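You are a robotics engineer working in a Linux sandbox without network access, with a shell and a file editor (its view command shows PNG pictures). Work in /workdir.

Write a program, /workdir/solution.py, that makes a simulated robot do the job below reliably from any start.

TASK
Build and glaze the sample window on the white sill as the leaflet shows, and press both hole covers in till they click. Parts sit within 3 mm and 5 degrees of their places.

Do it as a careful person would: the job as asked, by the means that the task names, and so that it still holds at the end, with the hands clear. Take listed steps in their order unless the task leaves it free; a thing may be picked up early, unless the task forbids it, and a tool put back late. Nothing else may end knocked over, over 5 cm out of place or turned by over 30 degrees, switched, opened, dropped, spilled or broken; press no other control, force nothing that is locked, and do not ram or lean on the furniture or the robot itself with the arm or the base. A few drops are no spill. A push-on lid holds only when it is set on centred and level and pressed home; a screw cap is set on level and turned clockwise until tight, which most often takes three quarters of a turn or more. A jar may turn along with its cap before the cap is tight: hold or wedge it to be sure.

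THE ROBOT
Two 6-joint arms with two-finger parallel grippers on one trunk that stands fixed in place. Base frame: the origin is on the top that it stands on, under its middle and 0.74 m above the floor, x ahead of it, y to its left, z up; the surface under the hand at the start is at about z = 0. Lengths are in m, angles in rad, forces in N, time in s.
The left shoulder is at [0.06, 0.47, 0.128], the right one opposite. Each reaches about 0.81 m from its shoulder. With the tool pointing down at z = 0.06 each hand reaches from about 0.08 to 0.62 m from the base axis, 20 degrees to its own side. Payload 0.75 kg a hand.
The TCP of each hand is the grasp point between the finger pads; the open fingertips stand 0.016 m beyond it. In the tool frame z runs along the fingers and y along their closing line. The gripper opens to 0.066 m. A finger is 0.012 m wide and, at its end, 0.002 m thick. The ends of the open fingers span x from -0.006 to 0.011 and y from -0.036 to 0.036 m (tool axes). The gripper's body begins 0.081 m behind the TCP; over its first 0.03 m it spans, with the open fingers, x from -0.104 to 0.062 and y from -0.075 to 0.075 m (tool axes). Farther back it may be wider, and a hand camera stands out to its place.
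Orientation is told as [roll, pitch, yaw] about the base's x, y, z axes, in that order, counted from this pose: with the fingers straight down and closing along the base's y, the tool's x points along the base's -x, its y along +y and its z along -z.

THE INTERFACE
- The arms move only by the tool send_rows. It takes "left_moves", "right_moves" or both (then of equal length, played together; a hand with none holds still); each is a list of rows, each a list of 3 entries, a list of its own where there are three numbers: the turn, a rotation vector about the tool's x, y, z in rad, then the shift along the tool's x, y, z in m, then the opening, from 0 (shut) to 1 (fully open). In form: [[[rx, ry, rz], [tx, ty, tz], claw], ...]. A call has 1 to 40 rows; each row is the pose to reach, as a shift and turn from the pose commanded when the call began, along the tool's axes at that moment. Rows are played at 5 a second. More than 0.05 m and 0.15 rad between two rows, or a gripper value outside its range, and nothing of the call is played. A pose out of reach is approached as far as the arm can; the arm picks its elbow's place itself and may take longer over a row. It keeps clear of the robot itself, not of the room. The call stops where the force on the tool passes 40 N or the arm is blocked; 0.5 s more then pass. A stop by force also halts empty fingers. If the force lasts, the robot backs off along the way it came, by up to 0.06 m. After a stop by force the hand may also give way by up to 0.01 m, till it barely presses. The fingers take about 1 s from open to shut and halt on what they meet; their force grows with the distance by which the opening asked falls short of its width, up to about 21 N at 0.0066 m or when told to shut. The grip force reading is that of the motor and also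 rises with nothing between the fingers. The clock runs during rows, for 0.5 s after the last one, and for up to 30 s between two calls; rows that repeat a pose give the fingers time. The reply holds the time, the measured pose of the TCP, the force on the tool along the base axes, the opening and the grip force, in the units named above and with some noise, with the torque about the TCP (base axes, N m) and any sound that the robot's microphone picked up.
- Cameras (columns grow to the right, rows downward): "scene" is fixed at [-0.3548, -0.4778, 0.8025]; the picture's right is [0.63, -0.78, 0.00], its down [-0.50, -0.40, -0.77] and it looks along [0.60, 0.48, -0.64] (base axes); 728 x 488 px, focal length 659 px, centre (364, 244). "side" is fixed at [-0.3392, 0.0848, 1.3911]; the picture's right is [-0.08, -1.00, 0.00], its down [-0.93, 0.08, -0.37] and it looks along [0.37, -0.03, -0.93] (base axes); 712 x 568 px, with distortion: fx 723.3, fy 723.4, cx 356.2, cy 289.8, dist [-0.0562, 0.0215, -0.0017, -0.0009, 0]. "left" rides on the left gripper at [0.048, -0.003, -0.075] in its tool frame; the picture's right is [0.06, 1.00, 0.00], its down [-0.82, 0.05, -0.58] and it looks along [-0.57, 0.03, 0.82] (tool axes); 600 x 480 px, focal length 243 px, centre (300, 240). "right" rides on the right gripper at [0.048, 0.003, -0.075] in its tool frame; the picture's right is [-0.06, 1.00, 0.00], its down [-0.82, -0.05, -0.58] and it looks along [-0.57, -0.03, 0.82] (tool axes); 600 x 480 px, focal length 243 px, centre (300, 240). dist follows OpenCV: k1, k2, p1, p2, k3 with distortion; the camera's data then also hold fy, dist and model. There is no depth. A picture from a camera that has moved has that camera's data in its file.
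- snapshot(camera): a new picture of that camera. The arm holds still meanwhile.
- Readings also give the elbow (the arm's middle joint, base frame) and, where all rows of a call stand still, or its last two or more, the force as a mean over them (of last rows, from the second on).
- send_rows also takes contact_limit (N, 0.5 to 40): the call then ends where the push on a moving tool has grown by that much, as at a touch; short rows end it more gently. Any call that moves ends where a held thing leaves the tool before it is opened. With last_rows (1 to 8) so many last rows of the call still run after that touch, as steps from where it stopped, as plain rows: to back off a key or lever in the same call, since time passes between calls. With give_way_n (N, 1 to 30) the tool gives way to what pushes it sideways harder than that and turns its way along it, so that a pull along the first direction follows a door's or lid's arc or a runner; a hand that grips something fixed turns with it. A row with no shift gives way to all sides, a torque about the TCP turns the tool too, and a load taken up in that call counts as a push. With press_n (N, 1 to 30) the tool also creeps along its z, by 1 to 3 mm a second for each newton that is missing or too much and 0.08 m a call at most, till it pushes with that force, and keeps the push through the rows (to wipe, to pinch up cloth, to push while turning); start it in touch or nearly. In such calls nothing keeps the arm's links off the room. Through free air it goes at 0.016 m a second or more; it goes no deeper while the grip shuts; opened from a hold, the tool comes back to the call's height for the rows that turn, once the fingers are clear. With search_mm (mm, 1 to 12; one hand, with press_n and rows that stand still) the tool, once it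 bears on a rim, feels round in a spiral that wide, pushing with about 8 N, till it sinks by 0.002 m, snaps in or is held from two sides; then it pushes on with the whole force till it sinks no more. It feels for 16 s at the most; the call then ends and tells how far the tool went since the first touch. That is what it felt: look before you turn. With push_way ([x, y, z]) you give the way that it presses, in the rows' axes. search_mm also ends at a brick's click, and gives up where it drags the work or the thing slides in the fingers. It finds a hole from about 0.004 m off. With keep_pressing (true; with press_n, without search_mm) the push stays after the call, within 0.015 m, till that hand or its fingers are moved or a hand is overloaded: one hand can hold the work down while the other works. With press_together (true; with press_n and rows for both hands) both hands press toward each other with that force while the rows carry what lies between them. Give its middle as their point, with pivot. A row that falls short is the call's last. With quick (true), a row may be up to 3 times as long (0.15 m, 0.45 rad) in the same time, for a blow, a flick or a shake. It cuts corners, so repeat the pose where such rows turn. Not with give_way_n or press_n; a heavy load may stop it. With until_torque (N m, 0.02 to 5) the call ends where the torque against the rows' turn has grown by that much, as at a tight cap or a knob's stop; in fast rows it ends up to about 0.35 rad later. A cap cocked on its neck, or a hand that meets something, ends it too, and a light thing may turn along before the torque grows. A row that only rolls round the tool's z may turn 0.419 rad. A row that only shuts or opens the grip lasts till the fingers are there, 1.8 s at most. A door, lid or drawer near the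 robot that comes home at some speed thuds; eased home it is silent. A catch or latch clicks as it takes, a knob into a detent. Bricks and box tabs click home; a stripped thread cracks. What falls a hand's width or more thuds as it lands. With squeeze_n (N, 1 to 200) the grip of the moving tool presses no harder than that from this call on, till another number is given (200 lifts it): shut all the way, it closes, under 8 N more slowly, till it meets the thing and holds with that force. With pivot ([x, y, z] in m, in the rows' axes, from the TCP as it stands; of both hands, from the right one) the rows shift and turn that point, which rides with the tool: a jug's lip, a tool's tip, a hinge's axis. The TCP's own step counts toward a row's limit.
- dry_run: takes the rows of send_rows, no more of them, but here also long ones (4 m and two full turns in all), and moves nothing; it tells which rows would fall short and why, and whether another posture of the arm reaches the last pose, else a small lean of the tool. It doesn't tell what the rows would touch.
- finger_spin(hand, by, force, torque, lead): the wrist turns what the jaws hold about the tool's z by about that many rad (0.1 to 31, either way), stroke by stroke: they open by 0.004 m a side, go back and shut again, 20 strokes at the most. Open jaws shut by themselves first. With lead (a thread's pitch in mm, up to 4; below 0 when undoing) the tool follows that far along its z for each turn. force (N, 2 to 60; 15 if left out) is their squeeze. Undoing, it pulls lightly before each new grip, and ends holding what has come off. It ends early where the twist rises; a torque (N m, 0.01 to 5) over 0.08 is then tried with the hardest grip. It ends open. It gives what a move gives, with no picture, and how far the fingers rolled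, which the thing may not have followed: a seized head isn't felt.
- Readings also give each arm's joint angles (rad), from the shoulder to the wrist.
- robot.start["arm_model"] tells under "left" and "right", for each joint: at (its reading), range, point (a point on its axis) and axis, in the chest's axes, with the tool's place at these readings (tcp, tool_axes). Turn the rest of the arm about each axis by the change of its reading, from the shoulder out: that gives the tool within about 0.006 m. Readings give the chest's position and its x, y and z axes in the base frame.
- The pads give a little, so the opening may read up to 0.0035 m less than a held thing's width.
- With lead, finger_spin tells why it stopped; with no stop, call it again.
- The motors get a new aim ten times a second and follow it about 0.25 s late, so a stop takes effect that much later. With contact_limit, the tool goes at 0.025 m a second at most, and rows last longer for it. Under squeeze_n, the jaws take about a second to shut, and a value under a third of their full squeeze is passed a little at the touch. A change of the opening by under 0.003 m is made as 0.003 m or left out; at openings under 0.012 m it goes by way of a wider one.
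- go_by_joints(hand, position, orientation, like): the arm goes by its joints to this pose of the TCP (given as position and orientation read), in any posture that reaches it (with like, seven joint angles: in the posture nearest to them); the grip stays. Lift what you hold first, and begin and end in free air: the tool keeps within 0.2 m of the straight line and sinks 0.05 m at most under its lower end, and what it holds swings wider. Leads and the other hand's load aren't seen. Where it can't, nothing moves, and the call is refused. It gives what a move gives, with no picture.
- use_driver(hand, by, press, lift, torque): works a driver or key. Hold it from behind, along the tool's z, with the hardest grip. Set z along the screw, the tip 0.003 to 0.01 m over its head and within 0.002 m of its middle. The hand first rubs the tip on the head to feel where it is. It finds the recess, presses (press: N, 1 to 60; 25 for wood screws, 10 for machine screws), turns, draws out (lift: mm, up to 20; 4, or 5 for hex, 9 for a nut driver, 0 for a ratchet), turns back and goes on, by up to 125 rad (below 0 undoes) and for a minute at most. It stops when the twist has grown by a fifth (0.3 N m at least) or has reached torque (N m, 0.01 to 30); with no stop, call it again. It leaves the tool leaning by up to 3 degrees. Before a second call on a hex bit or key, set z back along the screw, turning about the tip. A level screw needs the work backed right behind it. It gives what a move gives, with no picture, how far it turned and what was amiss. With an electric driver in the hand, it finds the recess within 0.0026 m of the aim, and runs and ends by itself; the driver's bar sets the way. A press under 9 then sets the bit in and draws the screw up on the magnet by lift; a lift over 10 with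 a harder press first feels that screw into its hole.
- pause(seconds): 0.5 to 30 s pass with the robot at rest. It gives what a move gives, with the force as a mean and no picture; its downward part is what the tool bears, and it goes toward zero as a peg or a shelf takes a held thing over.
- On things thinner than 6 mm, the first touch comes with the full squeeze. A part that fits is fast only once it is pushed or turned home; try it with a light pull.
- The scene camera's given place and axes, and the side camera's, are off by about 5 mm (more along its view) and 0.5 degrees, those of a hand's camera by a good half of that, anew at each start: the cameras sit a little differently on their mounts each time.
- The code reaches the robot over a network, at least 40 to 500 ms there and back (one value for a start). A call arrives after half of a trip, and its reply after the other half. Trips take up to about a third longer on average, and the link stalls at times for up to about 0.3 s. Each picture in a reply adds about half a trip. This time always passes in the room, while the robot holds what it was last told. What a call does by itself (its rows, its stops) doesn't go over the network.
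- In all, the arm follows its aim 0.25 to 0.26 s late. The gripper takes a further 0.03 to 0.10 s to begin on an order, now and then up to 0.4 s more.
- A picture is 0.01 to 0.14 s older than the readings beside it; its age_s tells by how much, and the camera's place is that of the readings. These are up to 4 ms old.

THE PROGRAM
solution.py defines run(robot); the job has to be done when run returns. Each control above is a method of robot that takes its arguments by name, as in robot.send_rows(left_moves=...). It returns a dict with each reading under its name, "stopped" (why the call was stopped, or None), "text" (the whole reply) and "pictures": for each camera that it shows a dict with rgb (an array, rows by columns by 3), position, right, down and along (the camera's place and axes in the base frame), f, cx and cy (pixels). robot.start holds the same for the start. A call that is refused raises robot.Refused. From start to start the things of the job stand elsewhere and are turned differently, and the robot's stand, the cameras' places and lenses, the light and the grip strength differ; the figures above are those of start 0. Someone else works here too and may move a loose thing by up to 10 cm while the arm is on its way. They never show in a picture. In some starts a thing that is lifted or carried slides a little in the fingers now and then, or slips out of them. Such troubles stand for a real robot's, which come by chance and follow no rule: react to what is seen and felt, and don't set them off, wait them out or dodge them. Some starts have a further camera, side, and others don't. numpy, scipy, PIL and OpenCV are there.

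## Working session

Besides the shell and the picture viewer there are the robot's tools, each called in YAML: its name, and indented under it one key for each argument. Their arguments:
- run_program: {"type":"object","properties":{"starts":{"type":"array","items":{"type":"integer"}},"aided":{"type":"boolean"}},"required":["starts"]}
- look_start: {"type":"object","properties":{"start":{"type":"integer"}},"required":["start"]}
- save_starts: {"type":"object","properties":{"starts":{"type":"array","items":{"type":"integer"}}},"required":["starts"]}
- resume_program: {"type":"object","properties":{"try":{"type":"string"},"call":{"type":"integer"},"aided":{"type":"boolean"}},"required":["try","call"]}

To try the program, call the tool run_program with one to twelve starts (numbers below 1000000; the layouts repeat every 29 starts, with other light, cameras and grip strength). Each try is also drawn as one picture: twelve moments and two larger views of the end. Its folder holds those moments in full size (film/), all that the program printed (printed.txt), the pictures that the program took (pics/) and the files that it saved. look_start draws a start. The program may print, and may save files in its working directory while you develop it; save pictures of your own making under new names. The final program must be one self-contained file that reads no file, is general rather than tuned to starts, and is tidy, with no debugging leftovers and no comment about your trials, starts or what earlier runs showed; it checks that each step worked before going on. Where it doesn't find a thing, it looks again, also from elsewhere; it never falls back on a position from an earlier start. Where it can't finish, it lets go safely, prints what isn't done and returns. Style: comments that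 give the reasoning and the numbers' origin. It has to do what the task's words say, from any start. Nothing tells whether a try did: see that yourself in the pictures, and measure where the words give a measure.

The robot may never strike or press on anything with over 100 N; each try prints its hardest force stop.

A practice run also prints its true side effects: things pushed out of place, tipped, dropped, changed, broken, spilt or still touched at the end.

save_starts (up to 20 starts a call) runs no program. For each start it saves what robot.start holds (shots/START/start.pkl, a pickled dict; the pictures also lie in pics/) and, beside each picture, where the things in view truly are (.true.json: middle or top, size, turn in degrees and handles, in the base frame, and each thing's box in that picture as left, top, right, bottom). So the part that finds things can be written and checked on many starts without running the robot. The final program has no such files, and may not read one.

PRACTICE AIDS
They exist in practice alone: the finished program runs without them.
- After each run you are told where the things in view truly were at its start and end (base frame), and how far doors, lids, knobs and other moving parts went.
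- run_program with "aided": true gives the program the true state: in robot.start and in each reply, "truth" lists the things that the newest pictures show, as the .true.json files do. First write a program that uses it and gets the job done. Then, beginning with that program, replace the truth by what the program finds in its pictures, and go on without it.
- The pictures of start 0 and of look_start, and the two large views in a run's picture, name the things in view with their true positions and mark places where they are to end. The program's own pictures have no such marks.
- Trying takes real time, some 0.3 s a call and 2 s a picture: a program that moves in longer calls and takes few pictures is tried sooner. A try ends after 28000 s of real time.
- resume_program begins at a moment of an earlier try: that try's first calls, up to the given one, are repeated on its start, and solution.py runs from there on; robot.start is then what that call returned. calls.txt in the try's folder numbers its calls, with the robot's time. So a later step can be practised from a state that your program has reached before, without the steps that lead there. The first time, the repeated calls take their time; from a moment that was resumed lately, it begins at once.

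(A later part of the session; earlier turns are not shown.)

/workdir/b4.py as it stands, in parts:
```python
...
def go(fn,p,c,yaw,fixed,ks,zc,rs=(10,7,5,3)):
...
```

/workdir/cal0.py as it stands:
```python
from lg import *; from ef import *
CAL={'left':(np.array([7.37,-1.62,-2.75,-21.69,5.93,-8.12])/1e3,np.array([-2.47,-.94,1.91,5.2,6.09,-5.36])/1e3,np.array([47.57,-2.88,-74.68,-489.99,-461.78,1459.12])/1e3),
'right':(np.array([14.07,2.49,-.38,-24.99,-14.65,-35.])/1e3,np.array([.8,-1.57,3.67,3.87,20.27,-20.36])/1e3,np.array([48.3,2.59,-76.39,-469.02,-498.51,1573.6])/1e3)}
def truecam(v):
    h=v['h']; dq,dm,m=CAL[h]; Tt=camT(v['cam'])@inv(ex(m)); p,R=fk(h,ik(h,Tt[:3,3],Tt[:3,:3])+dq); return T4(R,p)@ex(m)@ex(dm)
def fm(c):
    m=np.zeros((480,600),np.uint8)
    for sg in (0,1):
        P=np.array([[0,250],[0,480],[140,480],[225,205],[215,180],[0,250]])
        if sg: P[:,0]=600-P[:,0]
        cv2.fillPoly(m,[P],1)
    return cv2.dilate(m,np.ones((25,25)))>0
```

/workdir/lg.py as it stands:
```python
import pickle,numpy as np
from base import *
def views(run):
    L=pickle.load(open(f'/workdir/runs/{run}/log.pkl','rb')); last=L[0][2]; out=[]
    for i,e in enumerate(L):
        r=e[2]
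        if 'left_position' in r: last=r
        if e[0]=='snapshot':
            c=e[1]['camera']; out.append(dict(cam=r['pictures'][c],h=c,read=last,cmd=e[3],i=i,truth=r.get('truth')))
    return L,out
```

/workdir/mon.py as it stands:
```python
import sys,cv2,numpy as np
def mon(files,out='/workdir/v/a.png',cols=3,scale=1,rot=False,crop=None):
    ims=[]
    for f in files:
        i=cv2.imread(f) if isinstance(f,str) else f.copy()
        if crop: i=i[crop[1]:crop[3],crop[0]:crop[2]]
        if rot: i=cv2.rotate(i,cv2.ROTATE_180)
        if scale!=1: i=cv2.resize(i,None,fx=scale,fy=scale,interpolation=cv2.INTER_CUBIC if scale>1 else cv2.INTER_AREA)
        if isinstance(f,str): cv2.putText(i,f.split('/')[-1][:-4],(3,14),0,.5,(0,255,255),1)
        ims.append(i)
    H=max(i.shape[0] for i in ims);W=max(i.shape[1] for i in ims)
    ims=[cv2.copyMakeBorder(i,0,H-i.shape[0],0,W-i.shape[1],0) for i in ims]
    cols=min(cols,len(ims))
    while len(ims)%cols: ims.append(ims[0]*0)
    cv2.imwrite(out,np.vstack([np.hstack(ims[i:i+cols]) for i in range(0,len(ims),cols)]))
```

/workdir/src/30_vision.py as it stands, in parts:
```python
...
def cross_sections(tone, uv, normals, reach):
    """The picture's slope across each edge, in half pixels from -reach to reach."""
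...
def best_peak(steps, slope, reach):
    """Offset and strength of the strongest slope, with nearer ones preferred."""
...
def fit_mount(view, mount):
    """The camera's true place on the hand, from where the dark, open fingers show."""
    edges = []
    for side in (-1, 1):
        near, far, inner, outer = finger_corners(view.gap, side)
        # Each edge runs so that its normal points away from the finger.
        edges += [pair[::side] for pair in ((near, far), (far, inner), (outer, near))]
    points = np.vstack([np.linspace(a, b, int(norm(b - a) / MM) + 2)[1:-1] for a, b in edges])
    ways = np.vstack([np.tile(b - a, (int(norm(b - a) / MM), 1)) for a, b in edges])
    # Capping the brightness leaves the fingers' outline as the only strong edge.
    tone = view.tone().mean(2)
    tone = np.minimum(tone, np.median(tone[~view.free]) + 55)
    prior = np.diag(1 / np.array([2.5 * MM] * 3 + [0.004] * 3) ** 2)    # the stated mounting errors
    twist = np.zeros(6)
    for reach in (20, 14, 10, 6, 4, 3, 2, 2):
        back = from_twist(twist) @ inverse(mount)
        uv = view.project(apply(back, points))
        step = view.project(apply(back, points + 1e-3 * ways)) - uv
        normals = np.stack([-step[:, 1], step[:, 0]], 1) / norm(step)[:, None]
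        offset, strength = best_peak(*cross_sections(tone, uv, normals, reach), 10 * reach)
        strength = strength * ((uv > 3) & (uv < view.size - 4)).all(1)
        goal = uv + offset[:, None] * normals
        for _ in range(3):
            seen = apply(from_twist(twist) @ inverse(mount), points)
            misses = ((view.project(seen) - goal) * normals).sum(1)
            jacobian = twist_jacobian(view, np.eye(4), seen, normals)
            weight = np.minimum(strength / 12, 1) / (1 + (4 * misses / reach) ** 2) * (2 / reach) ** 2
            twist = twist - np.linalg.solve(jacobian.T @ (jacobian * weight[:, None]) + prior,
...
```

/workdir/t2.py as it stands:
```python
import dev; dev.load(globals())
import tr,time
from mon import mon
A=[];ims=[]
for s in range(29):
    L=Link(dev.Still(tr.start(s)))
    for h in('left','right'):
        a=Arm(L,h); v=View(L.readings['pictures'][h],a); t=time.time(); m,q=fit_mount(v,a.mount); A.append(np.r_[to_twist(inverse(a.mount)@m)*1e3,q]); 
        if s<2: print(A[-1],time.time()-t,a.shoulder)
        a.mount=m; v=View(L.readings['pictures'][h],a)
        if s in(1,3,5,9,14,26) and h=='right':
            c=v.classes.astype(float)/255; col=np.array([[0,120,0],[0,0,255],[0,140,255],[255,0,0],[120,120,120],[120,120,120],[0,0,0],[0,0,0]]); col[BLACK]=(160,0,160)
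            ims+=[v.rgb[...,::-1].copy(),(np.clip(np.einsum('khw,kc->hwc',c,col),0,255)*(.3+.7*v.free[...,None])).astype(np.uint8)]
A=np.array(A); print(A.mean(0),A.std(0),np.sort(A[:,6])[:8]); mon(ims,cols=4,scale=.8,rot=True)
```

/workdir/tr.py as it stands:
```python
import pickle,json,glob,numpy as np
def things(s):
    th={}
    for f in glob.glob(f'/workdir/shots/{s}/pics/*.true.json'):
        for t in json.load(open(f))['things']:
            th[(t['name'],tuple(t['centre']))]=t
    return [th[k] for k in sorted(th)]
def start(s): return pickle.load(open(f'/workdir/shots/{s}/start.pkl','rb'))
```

View /workdir/v/a.png

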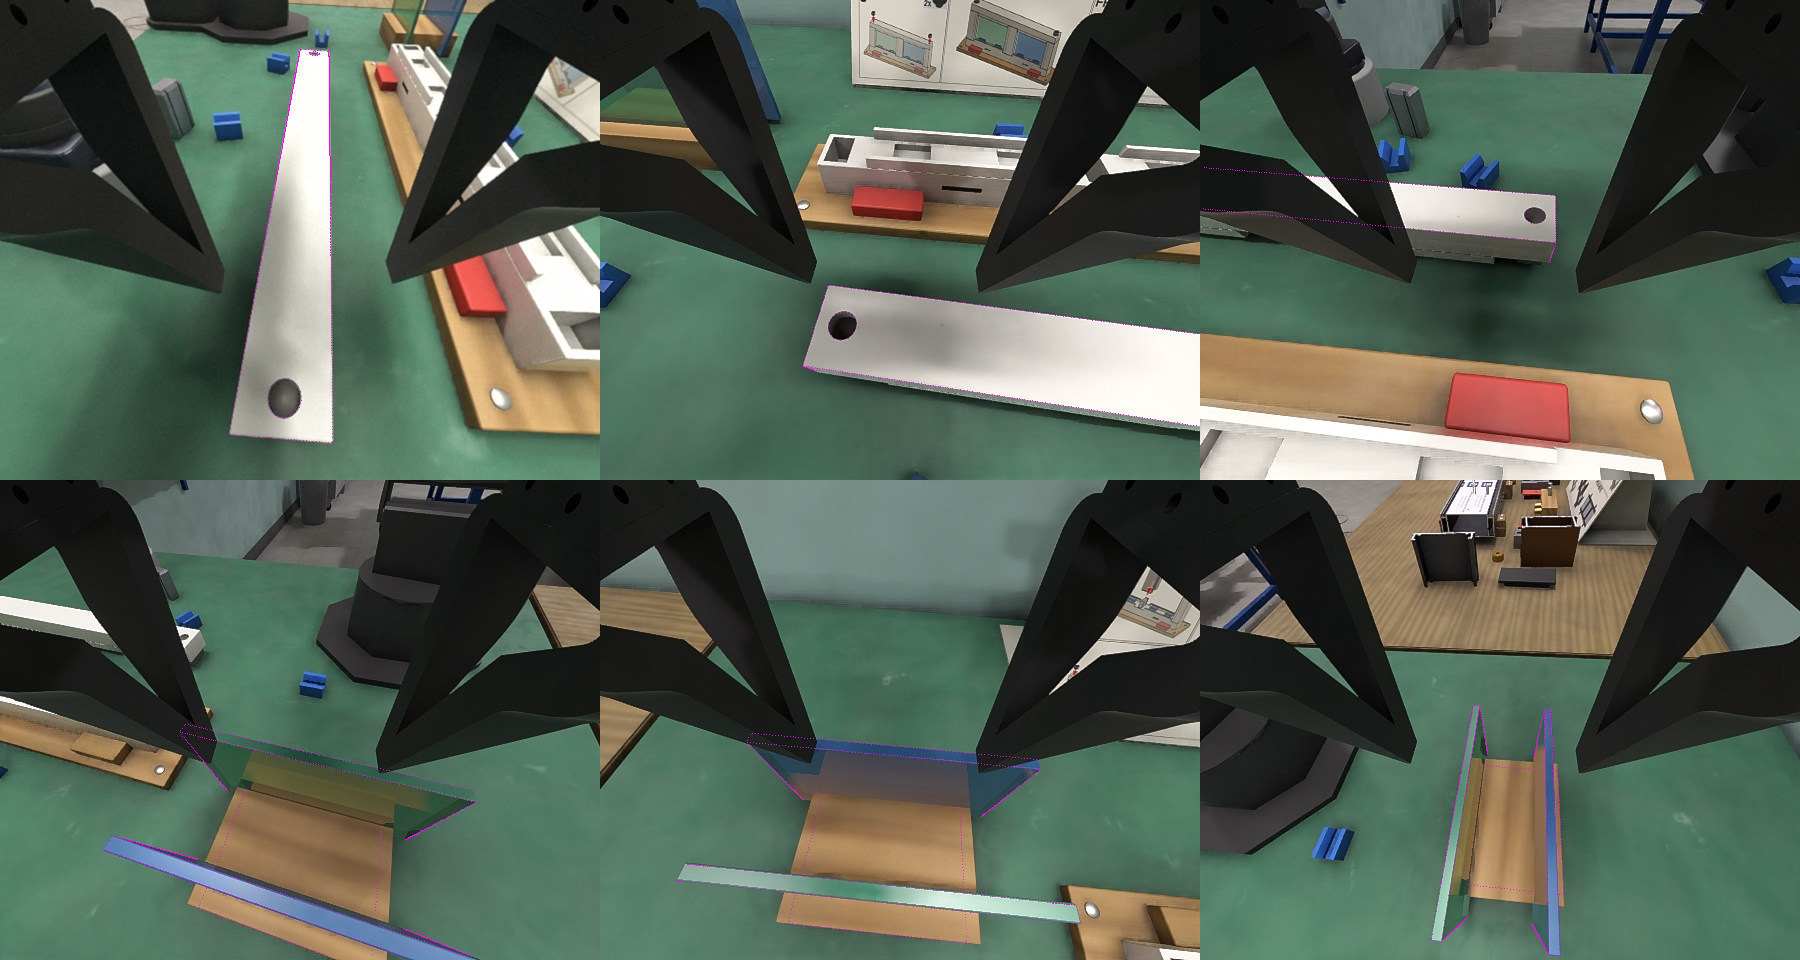

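```bash
cd /workdir; python - <<'E'
p='src/30_vision.py'; s=open(p).read()
s=s.replace("""    # Capping the brightness leaves the fingers' outline as the only strong edge.
    tone = view.tone().mean(2)
    tone = np.minimum(tone, np.median(tone[~view.free]) + 55)
""","""    tone = view.tone().mean(2)
    # For the wide search the brightness is capped, which leaves the fingers' outline as the
    # only strong edge.
    capped = np.minimum(tone, np.median(tone[~view.free]) + 55)
""")
s=s.replace("offset, strength = best_peak(*cross_sections(tone, uv, normals, reach), 10 * reach)","sections = cross_sections(capped if reach > 3 else tone, uv, normals, reach)\n        offset, strength = best_peak(*sections, 10 * reach)")
open(p,'w').write(s)
s=open('b4.py').read(); s=s[:s.index('go(rail')]
s+='''go(rack,dict(L=75.5,t=3,d=30,z0=6,H=104,rl=60,rw=50,rh=30),[.351,.415,0],-90,('H','d','z0'),range(66,84),.05)
L,V=views('004_start0')
go(leaf,dict(W=210,z0=2,D=110,H=265),[.4695,.071,0],0,('W','z0'),range(0,7),.05,rs=(25,20,14,10,7,5,3))
mon(ims,cols=3,rot=True)
'''
open('b5.py','w').write(s)
E
python t2.py | tail -1; python b5.py; python -c "
import tr
print({tuple(t['size']) for s in range(29) for t in tr.things(s) if t['name']=='leaflet'})
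for s in range(29): print([(t['name'][:7],t['centre'][:2],t['yaw']) for t in tr.things(s) if t['name'] in('leaflet','green tinted pane','white head rail')])"
```

```text
[ 0.24  0.08 -0.45 -0.23  0.41  0.6   0.98] [1.78 2.22 3.33 2.19 3.71 3.09 0.01] [0.95 0.96 0.96 0.96 0.96 0.96 0.96 0.97]
18 [0.24 0.21 0.25 0.3  0.31 0.27 0.2  0.21 0.19 0.26 0.27 0.21 0.15 0.27
 0.22 0.21 0.22 0.23] {'L': 75.34, 't': 2.75, 'd': 30.0, 'z0': 6.0, 'H': 104.0, 'rl': 59.89, 'rw': 49.86, 'rh': 29.74}
[ 3.5030e+02  4.1350e+02  2.0000e-01  6.0000e-01 -3.4000e+00 -1.5691e+03]
{(0.42, 0.193, 0.265)}
[('green t', [0.321, 0.415], -90.0), ('leaflet', [0.566, 0.071], -90.0), ('white h', [0.164, 0.041], -92.0)]
[('green t', [0.371, 0.365], -90.0), ('leaflet', [0.617, -0.04], -89.0), ('white h', [0.213, 0.039], -91.0)]
[('green t', [0.321, 0.315], -90.0), ('leaflet', [0.572, 0.003], -90.0), ('white h', [0.17, -0.049], -92.0)]
[('green t', [0.321, 0.415], -90.0), ('leaflet', [0.543, 0.062], -89.0), ('white h', [0.178, 0.058], 100.0)]
[('green t', [0.371, 0.365], -90.0), ('leaflet', [0.615, 0.02], -90.0), ('white h', [0.107, -0.044], -93.0)]
[('green t', [0.371, 0.315], -90.0), ('leaflet', [0.617, -0.012], -91.0), ('white h', [0.197, 0.046], -87.0)]
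[('green t', [0.371, 0.365], -90.0), ('leaflet', [0.606, -0.007], -90.0), ('white h', [0.238, -0.009], -89.0)]
[('green t', [0.371, 0.365], -90.0), ('leaflet', [0.617, 0.033], -88.0), ('white h', [0.159, -0.016], -96.0)]
[('green t', [0.371, 0.365], -90.0), ('leaflet', [0.615, 0.02], -90.0), ('white h', [0.128, -0.135], 93.0)]
[('green t', [0.321, 0.415], -90.0), ('leaflet', [0.565, 0.093], -90.0), ('white h', [0.171, 0.07], -89.0)]
[('green t', [0.371, 0.315], -90.0), ('leaflet', [0.579, 0.047], -93.0), ('white h', [0.251, -0.167], 101.0)]
[('green t', [0.371, 0.265], -90.0), ('leaflet', [0.601, -0.112], -92.0), ('white h', [0.23, -0.116], -90.0)]
[('green t', [0.371, 0.265], -90.0), ('leaflet', [0.581, -0.139], -87.0), ('white h', [0.195, 0.068], 80.0)]
[('green t', [0.371, 0.365], -90.0), ('leaflet', [0.612, 0.004], -91.0), ('white h', [0.171, 0.006], 79.0)]
[('green t', [0.371, 0.365], -90.0), ('leaflet', [0.611, -0.001], -90.0), ('white h', [0.236, 0.084], -84.0)]
[('green t', [0.371, 0.365], -90.0), ('leaflet', [0.564, 0.054], -90.0), ('white h', [0.126, 0.094], -79.0)]
[('green t', [0.371, 0.415], -90.0), ('leaflet', [0.586, 0.076], -93.0), ('white h', [0.181, 0.067], 97.0)]
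[('green t', [0.321, 0.415], -90.0), ('leaflet', [0.533, 0.064], -101.0), ('white h', [0.145, 0.17], -76.0)]
[('green t', [0.321, 0.415], -90.0), ('leaflet', [0.565, 0.041], -89.0), ('white h', [0.138, 0.122], -89.0)]
[('green t', [0.321, 0.415], -90.0), ('leaflet', [0.561, 0.117], -92.0), ('white h', [0.168, 0.042], -89.0)]
[('green t', [0.371, 0.365], -90.0), ('leaflet', [0.604, -0.002], -91.0), ('white h', [0.46, -0.107], 89.0)]
[('green t', [0.371, 0.365], -90.0), ('leaflet', [0.574, 0.067], -86.0), ('white h', [0.153, 0.049], 82.0)]
[('green t', [0.321, 0.315], -90.0), ('leaflet', [0.546, -0.069], -87.0), ('white h', [0.144, 0.045], -99.0)]
[('green t', [0.371, 0.365], -90.0), ('leaflet', [0.6, 0.067], -91.0), ('white h', [0.15, -0.067], 74.0)]
[('green t', [0.321, 0.415], -90.0), ('leaflet', [0.558, 0.042], -92.0), ('white h', [0.171, 0.087], -90.0)]
[('green t', [0.371, 0.315], -90.0), ('leaflet', [0.593, -0.027], -97.0), ('white h', [0.198, -0.006], -91.0)]
[('green t', [0.371, 0.365], -90.0), ('leaflet', [0.601, -0.049], -88.0), ('white h', [0.235, 0.151], 75.0)]
[('green t', [0.271, 0.415], -90.0), ('leaflet', [0.502, 0.011], -89.0), ('white h', [0.122, 0.07], -90.0)]
[('green t', [0.321, 0.415], -90.0), ('leaflet', [0.567, 0.059], -91.0), ('white h', [0.159, 0.038], -85.0)]Traceback (most recent call last):
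  File "/workdir/b5.py", line 31, in <module>
    L,V=views('004_start0')
        ~~~~~^^^^^^^^^^^^^^
  File "/workdir/lg.py", line 9, in views
    c=e[1]['camera']; out.append(dict(cam=r['pictures'][c],h=c,read=last,cmd=e[3],i=i,truth=r.get('truth')))
                                                                             ~^^^
IndexError: tuple index out of range
```

View /workdir/v/a.png

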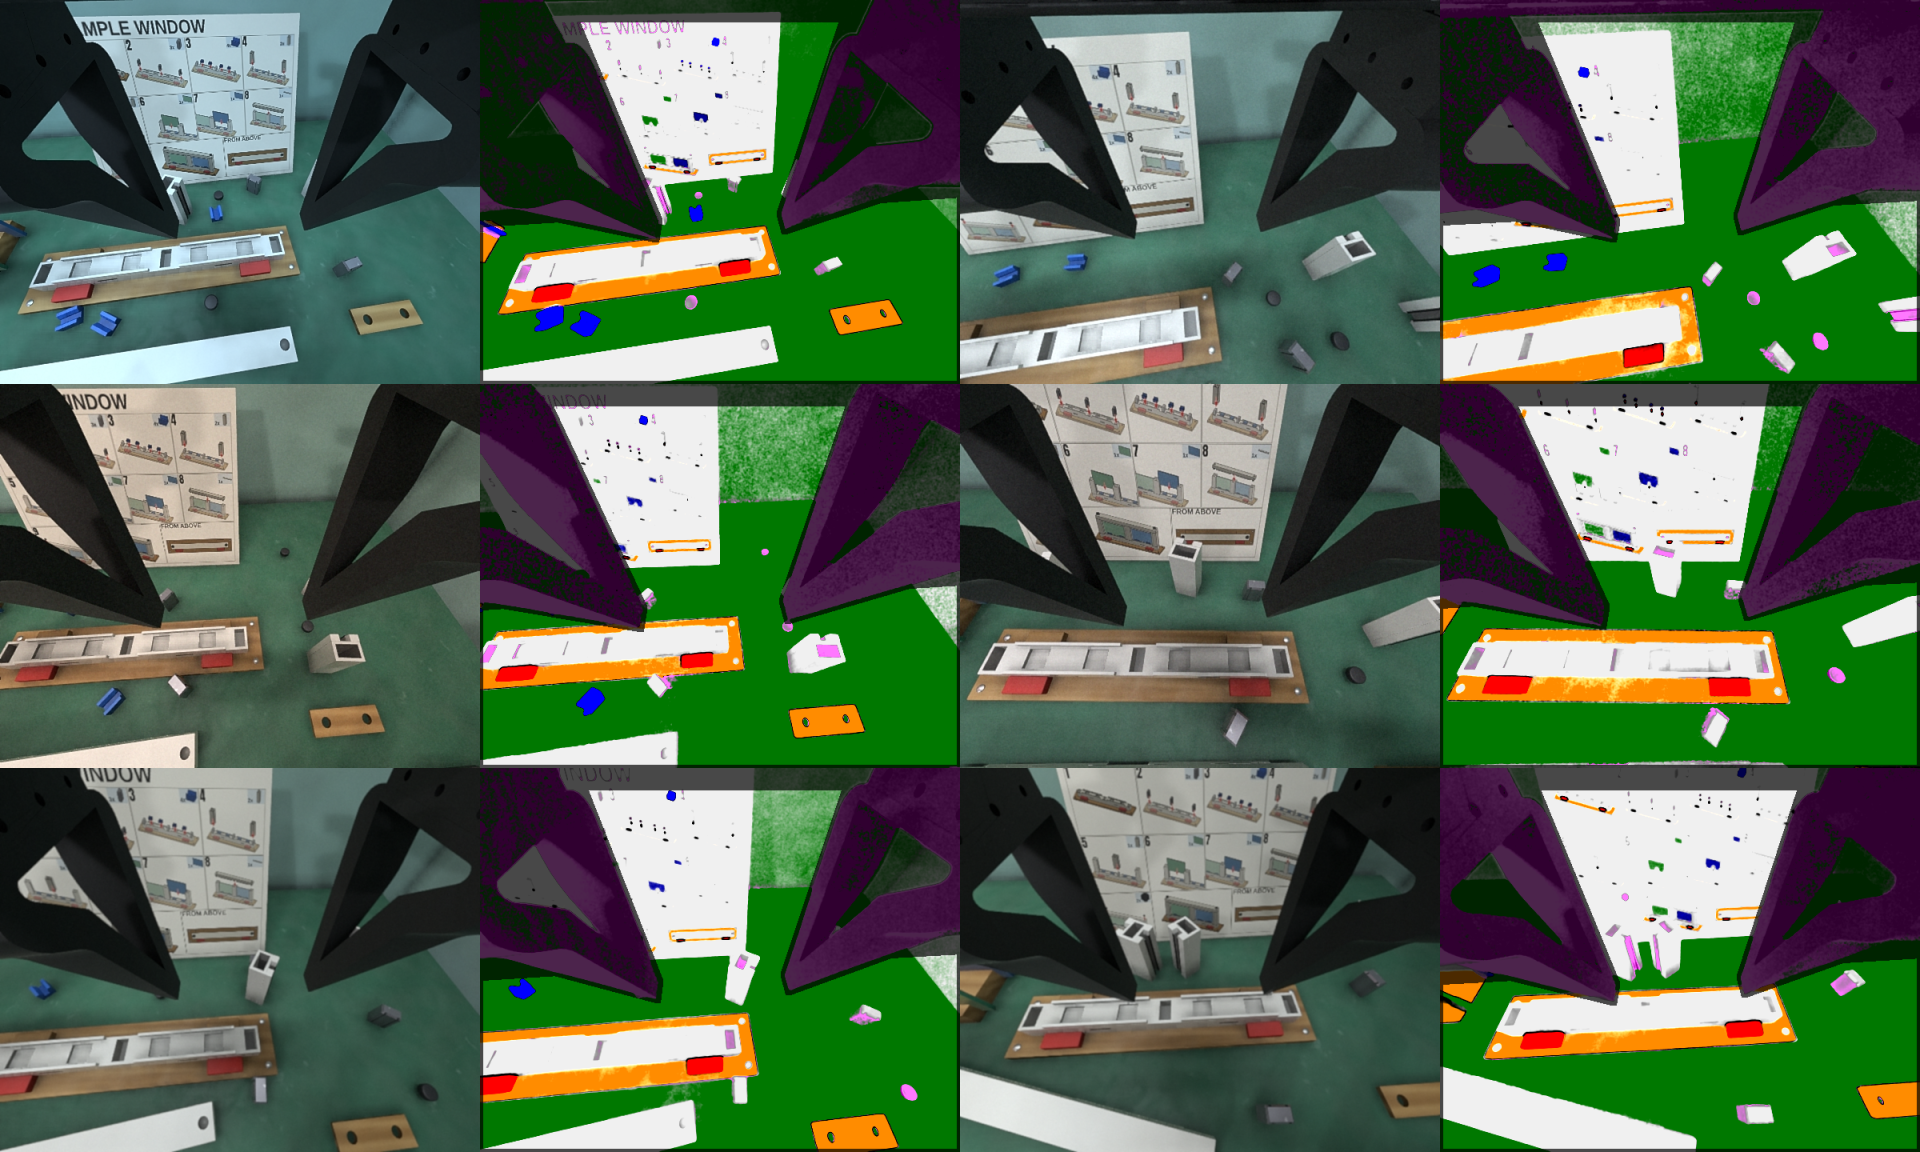

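```bash
cd /workdir; sed -i 's/cmd=e\[3\]/cmd=e[3] if len(e)>3 else None/' lg.py; sed -i '/^go(rack/d' b5.py; python b5.py
```

```text
6 [0.29 0.15 0.09 0.16 0.11 0.09] {'W': 210.0, 'z0': 2.0, 'D': 113.09, 'H': 272.4}
[ 4.687e+02  7.210e+01  3.700e+00  4.000e-01  1.267e+02 -5.400e+00]
```

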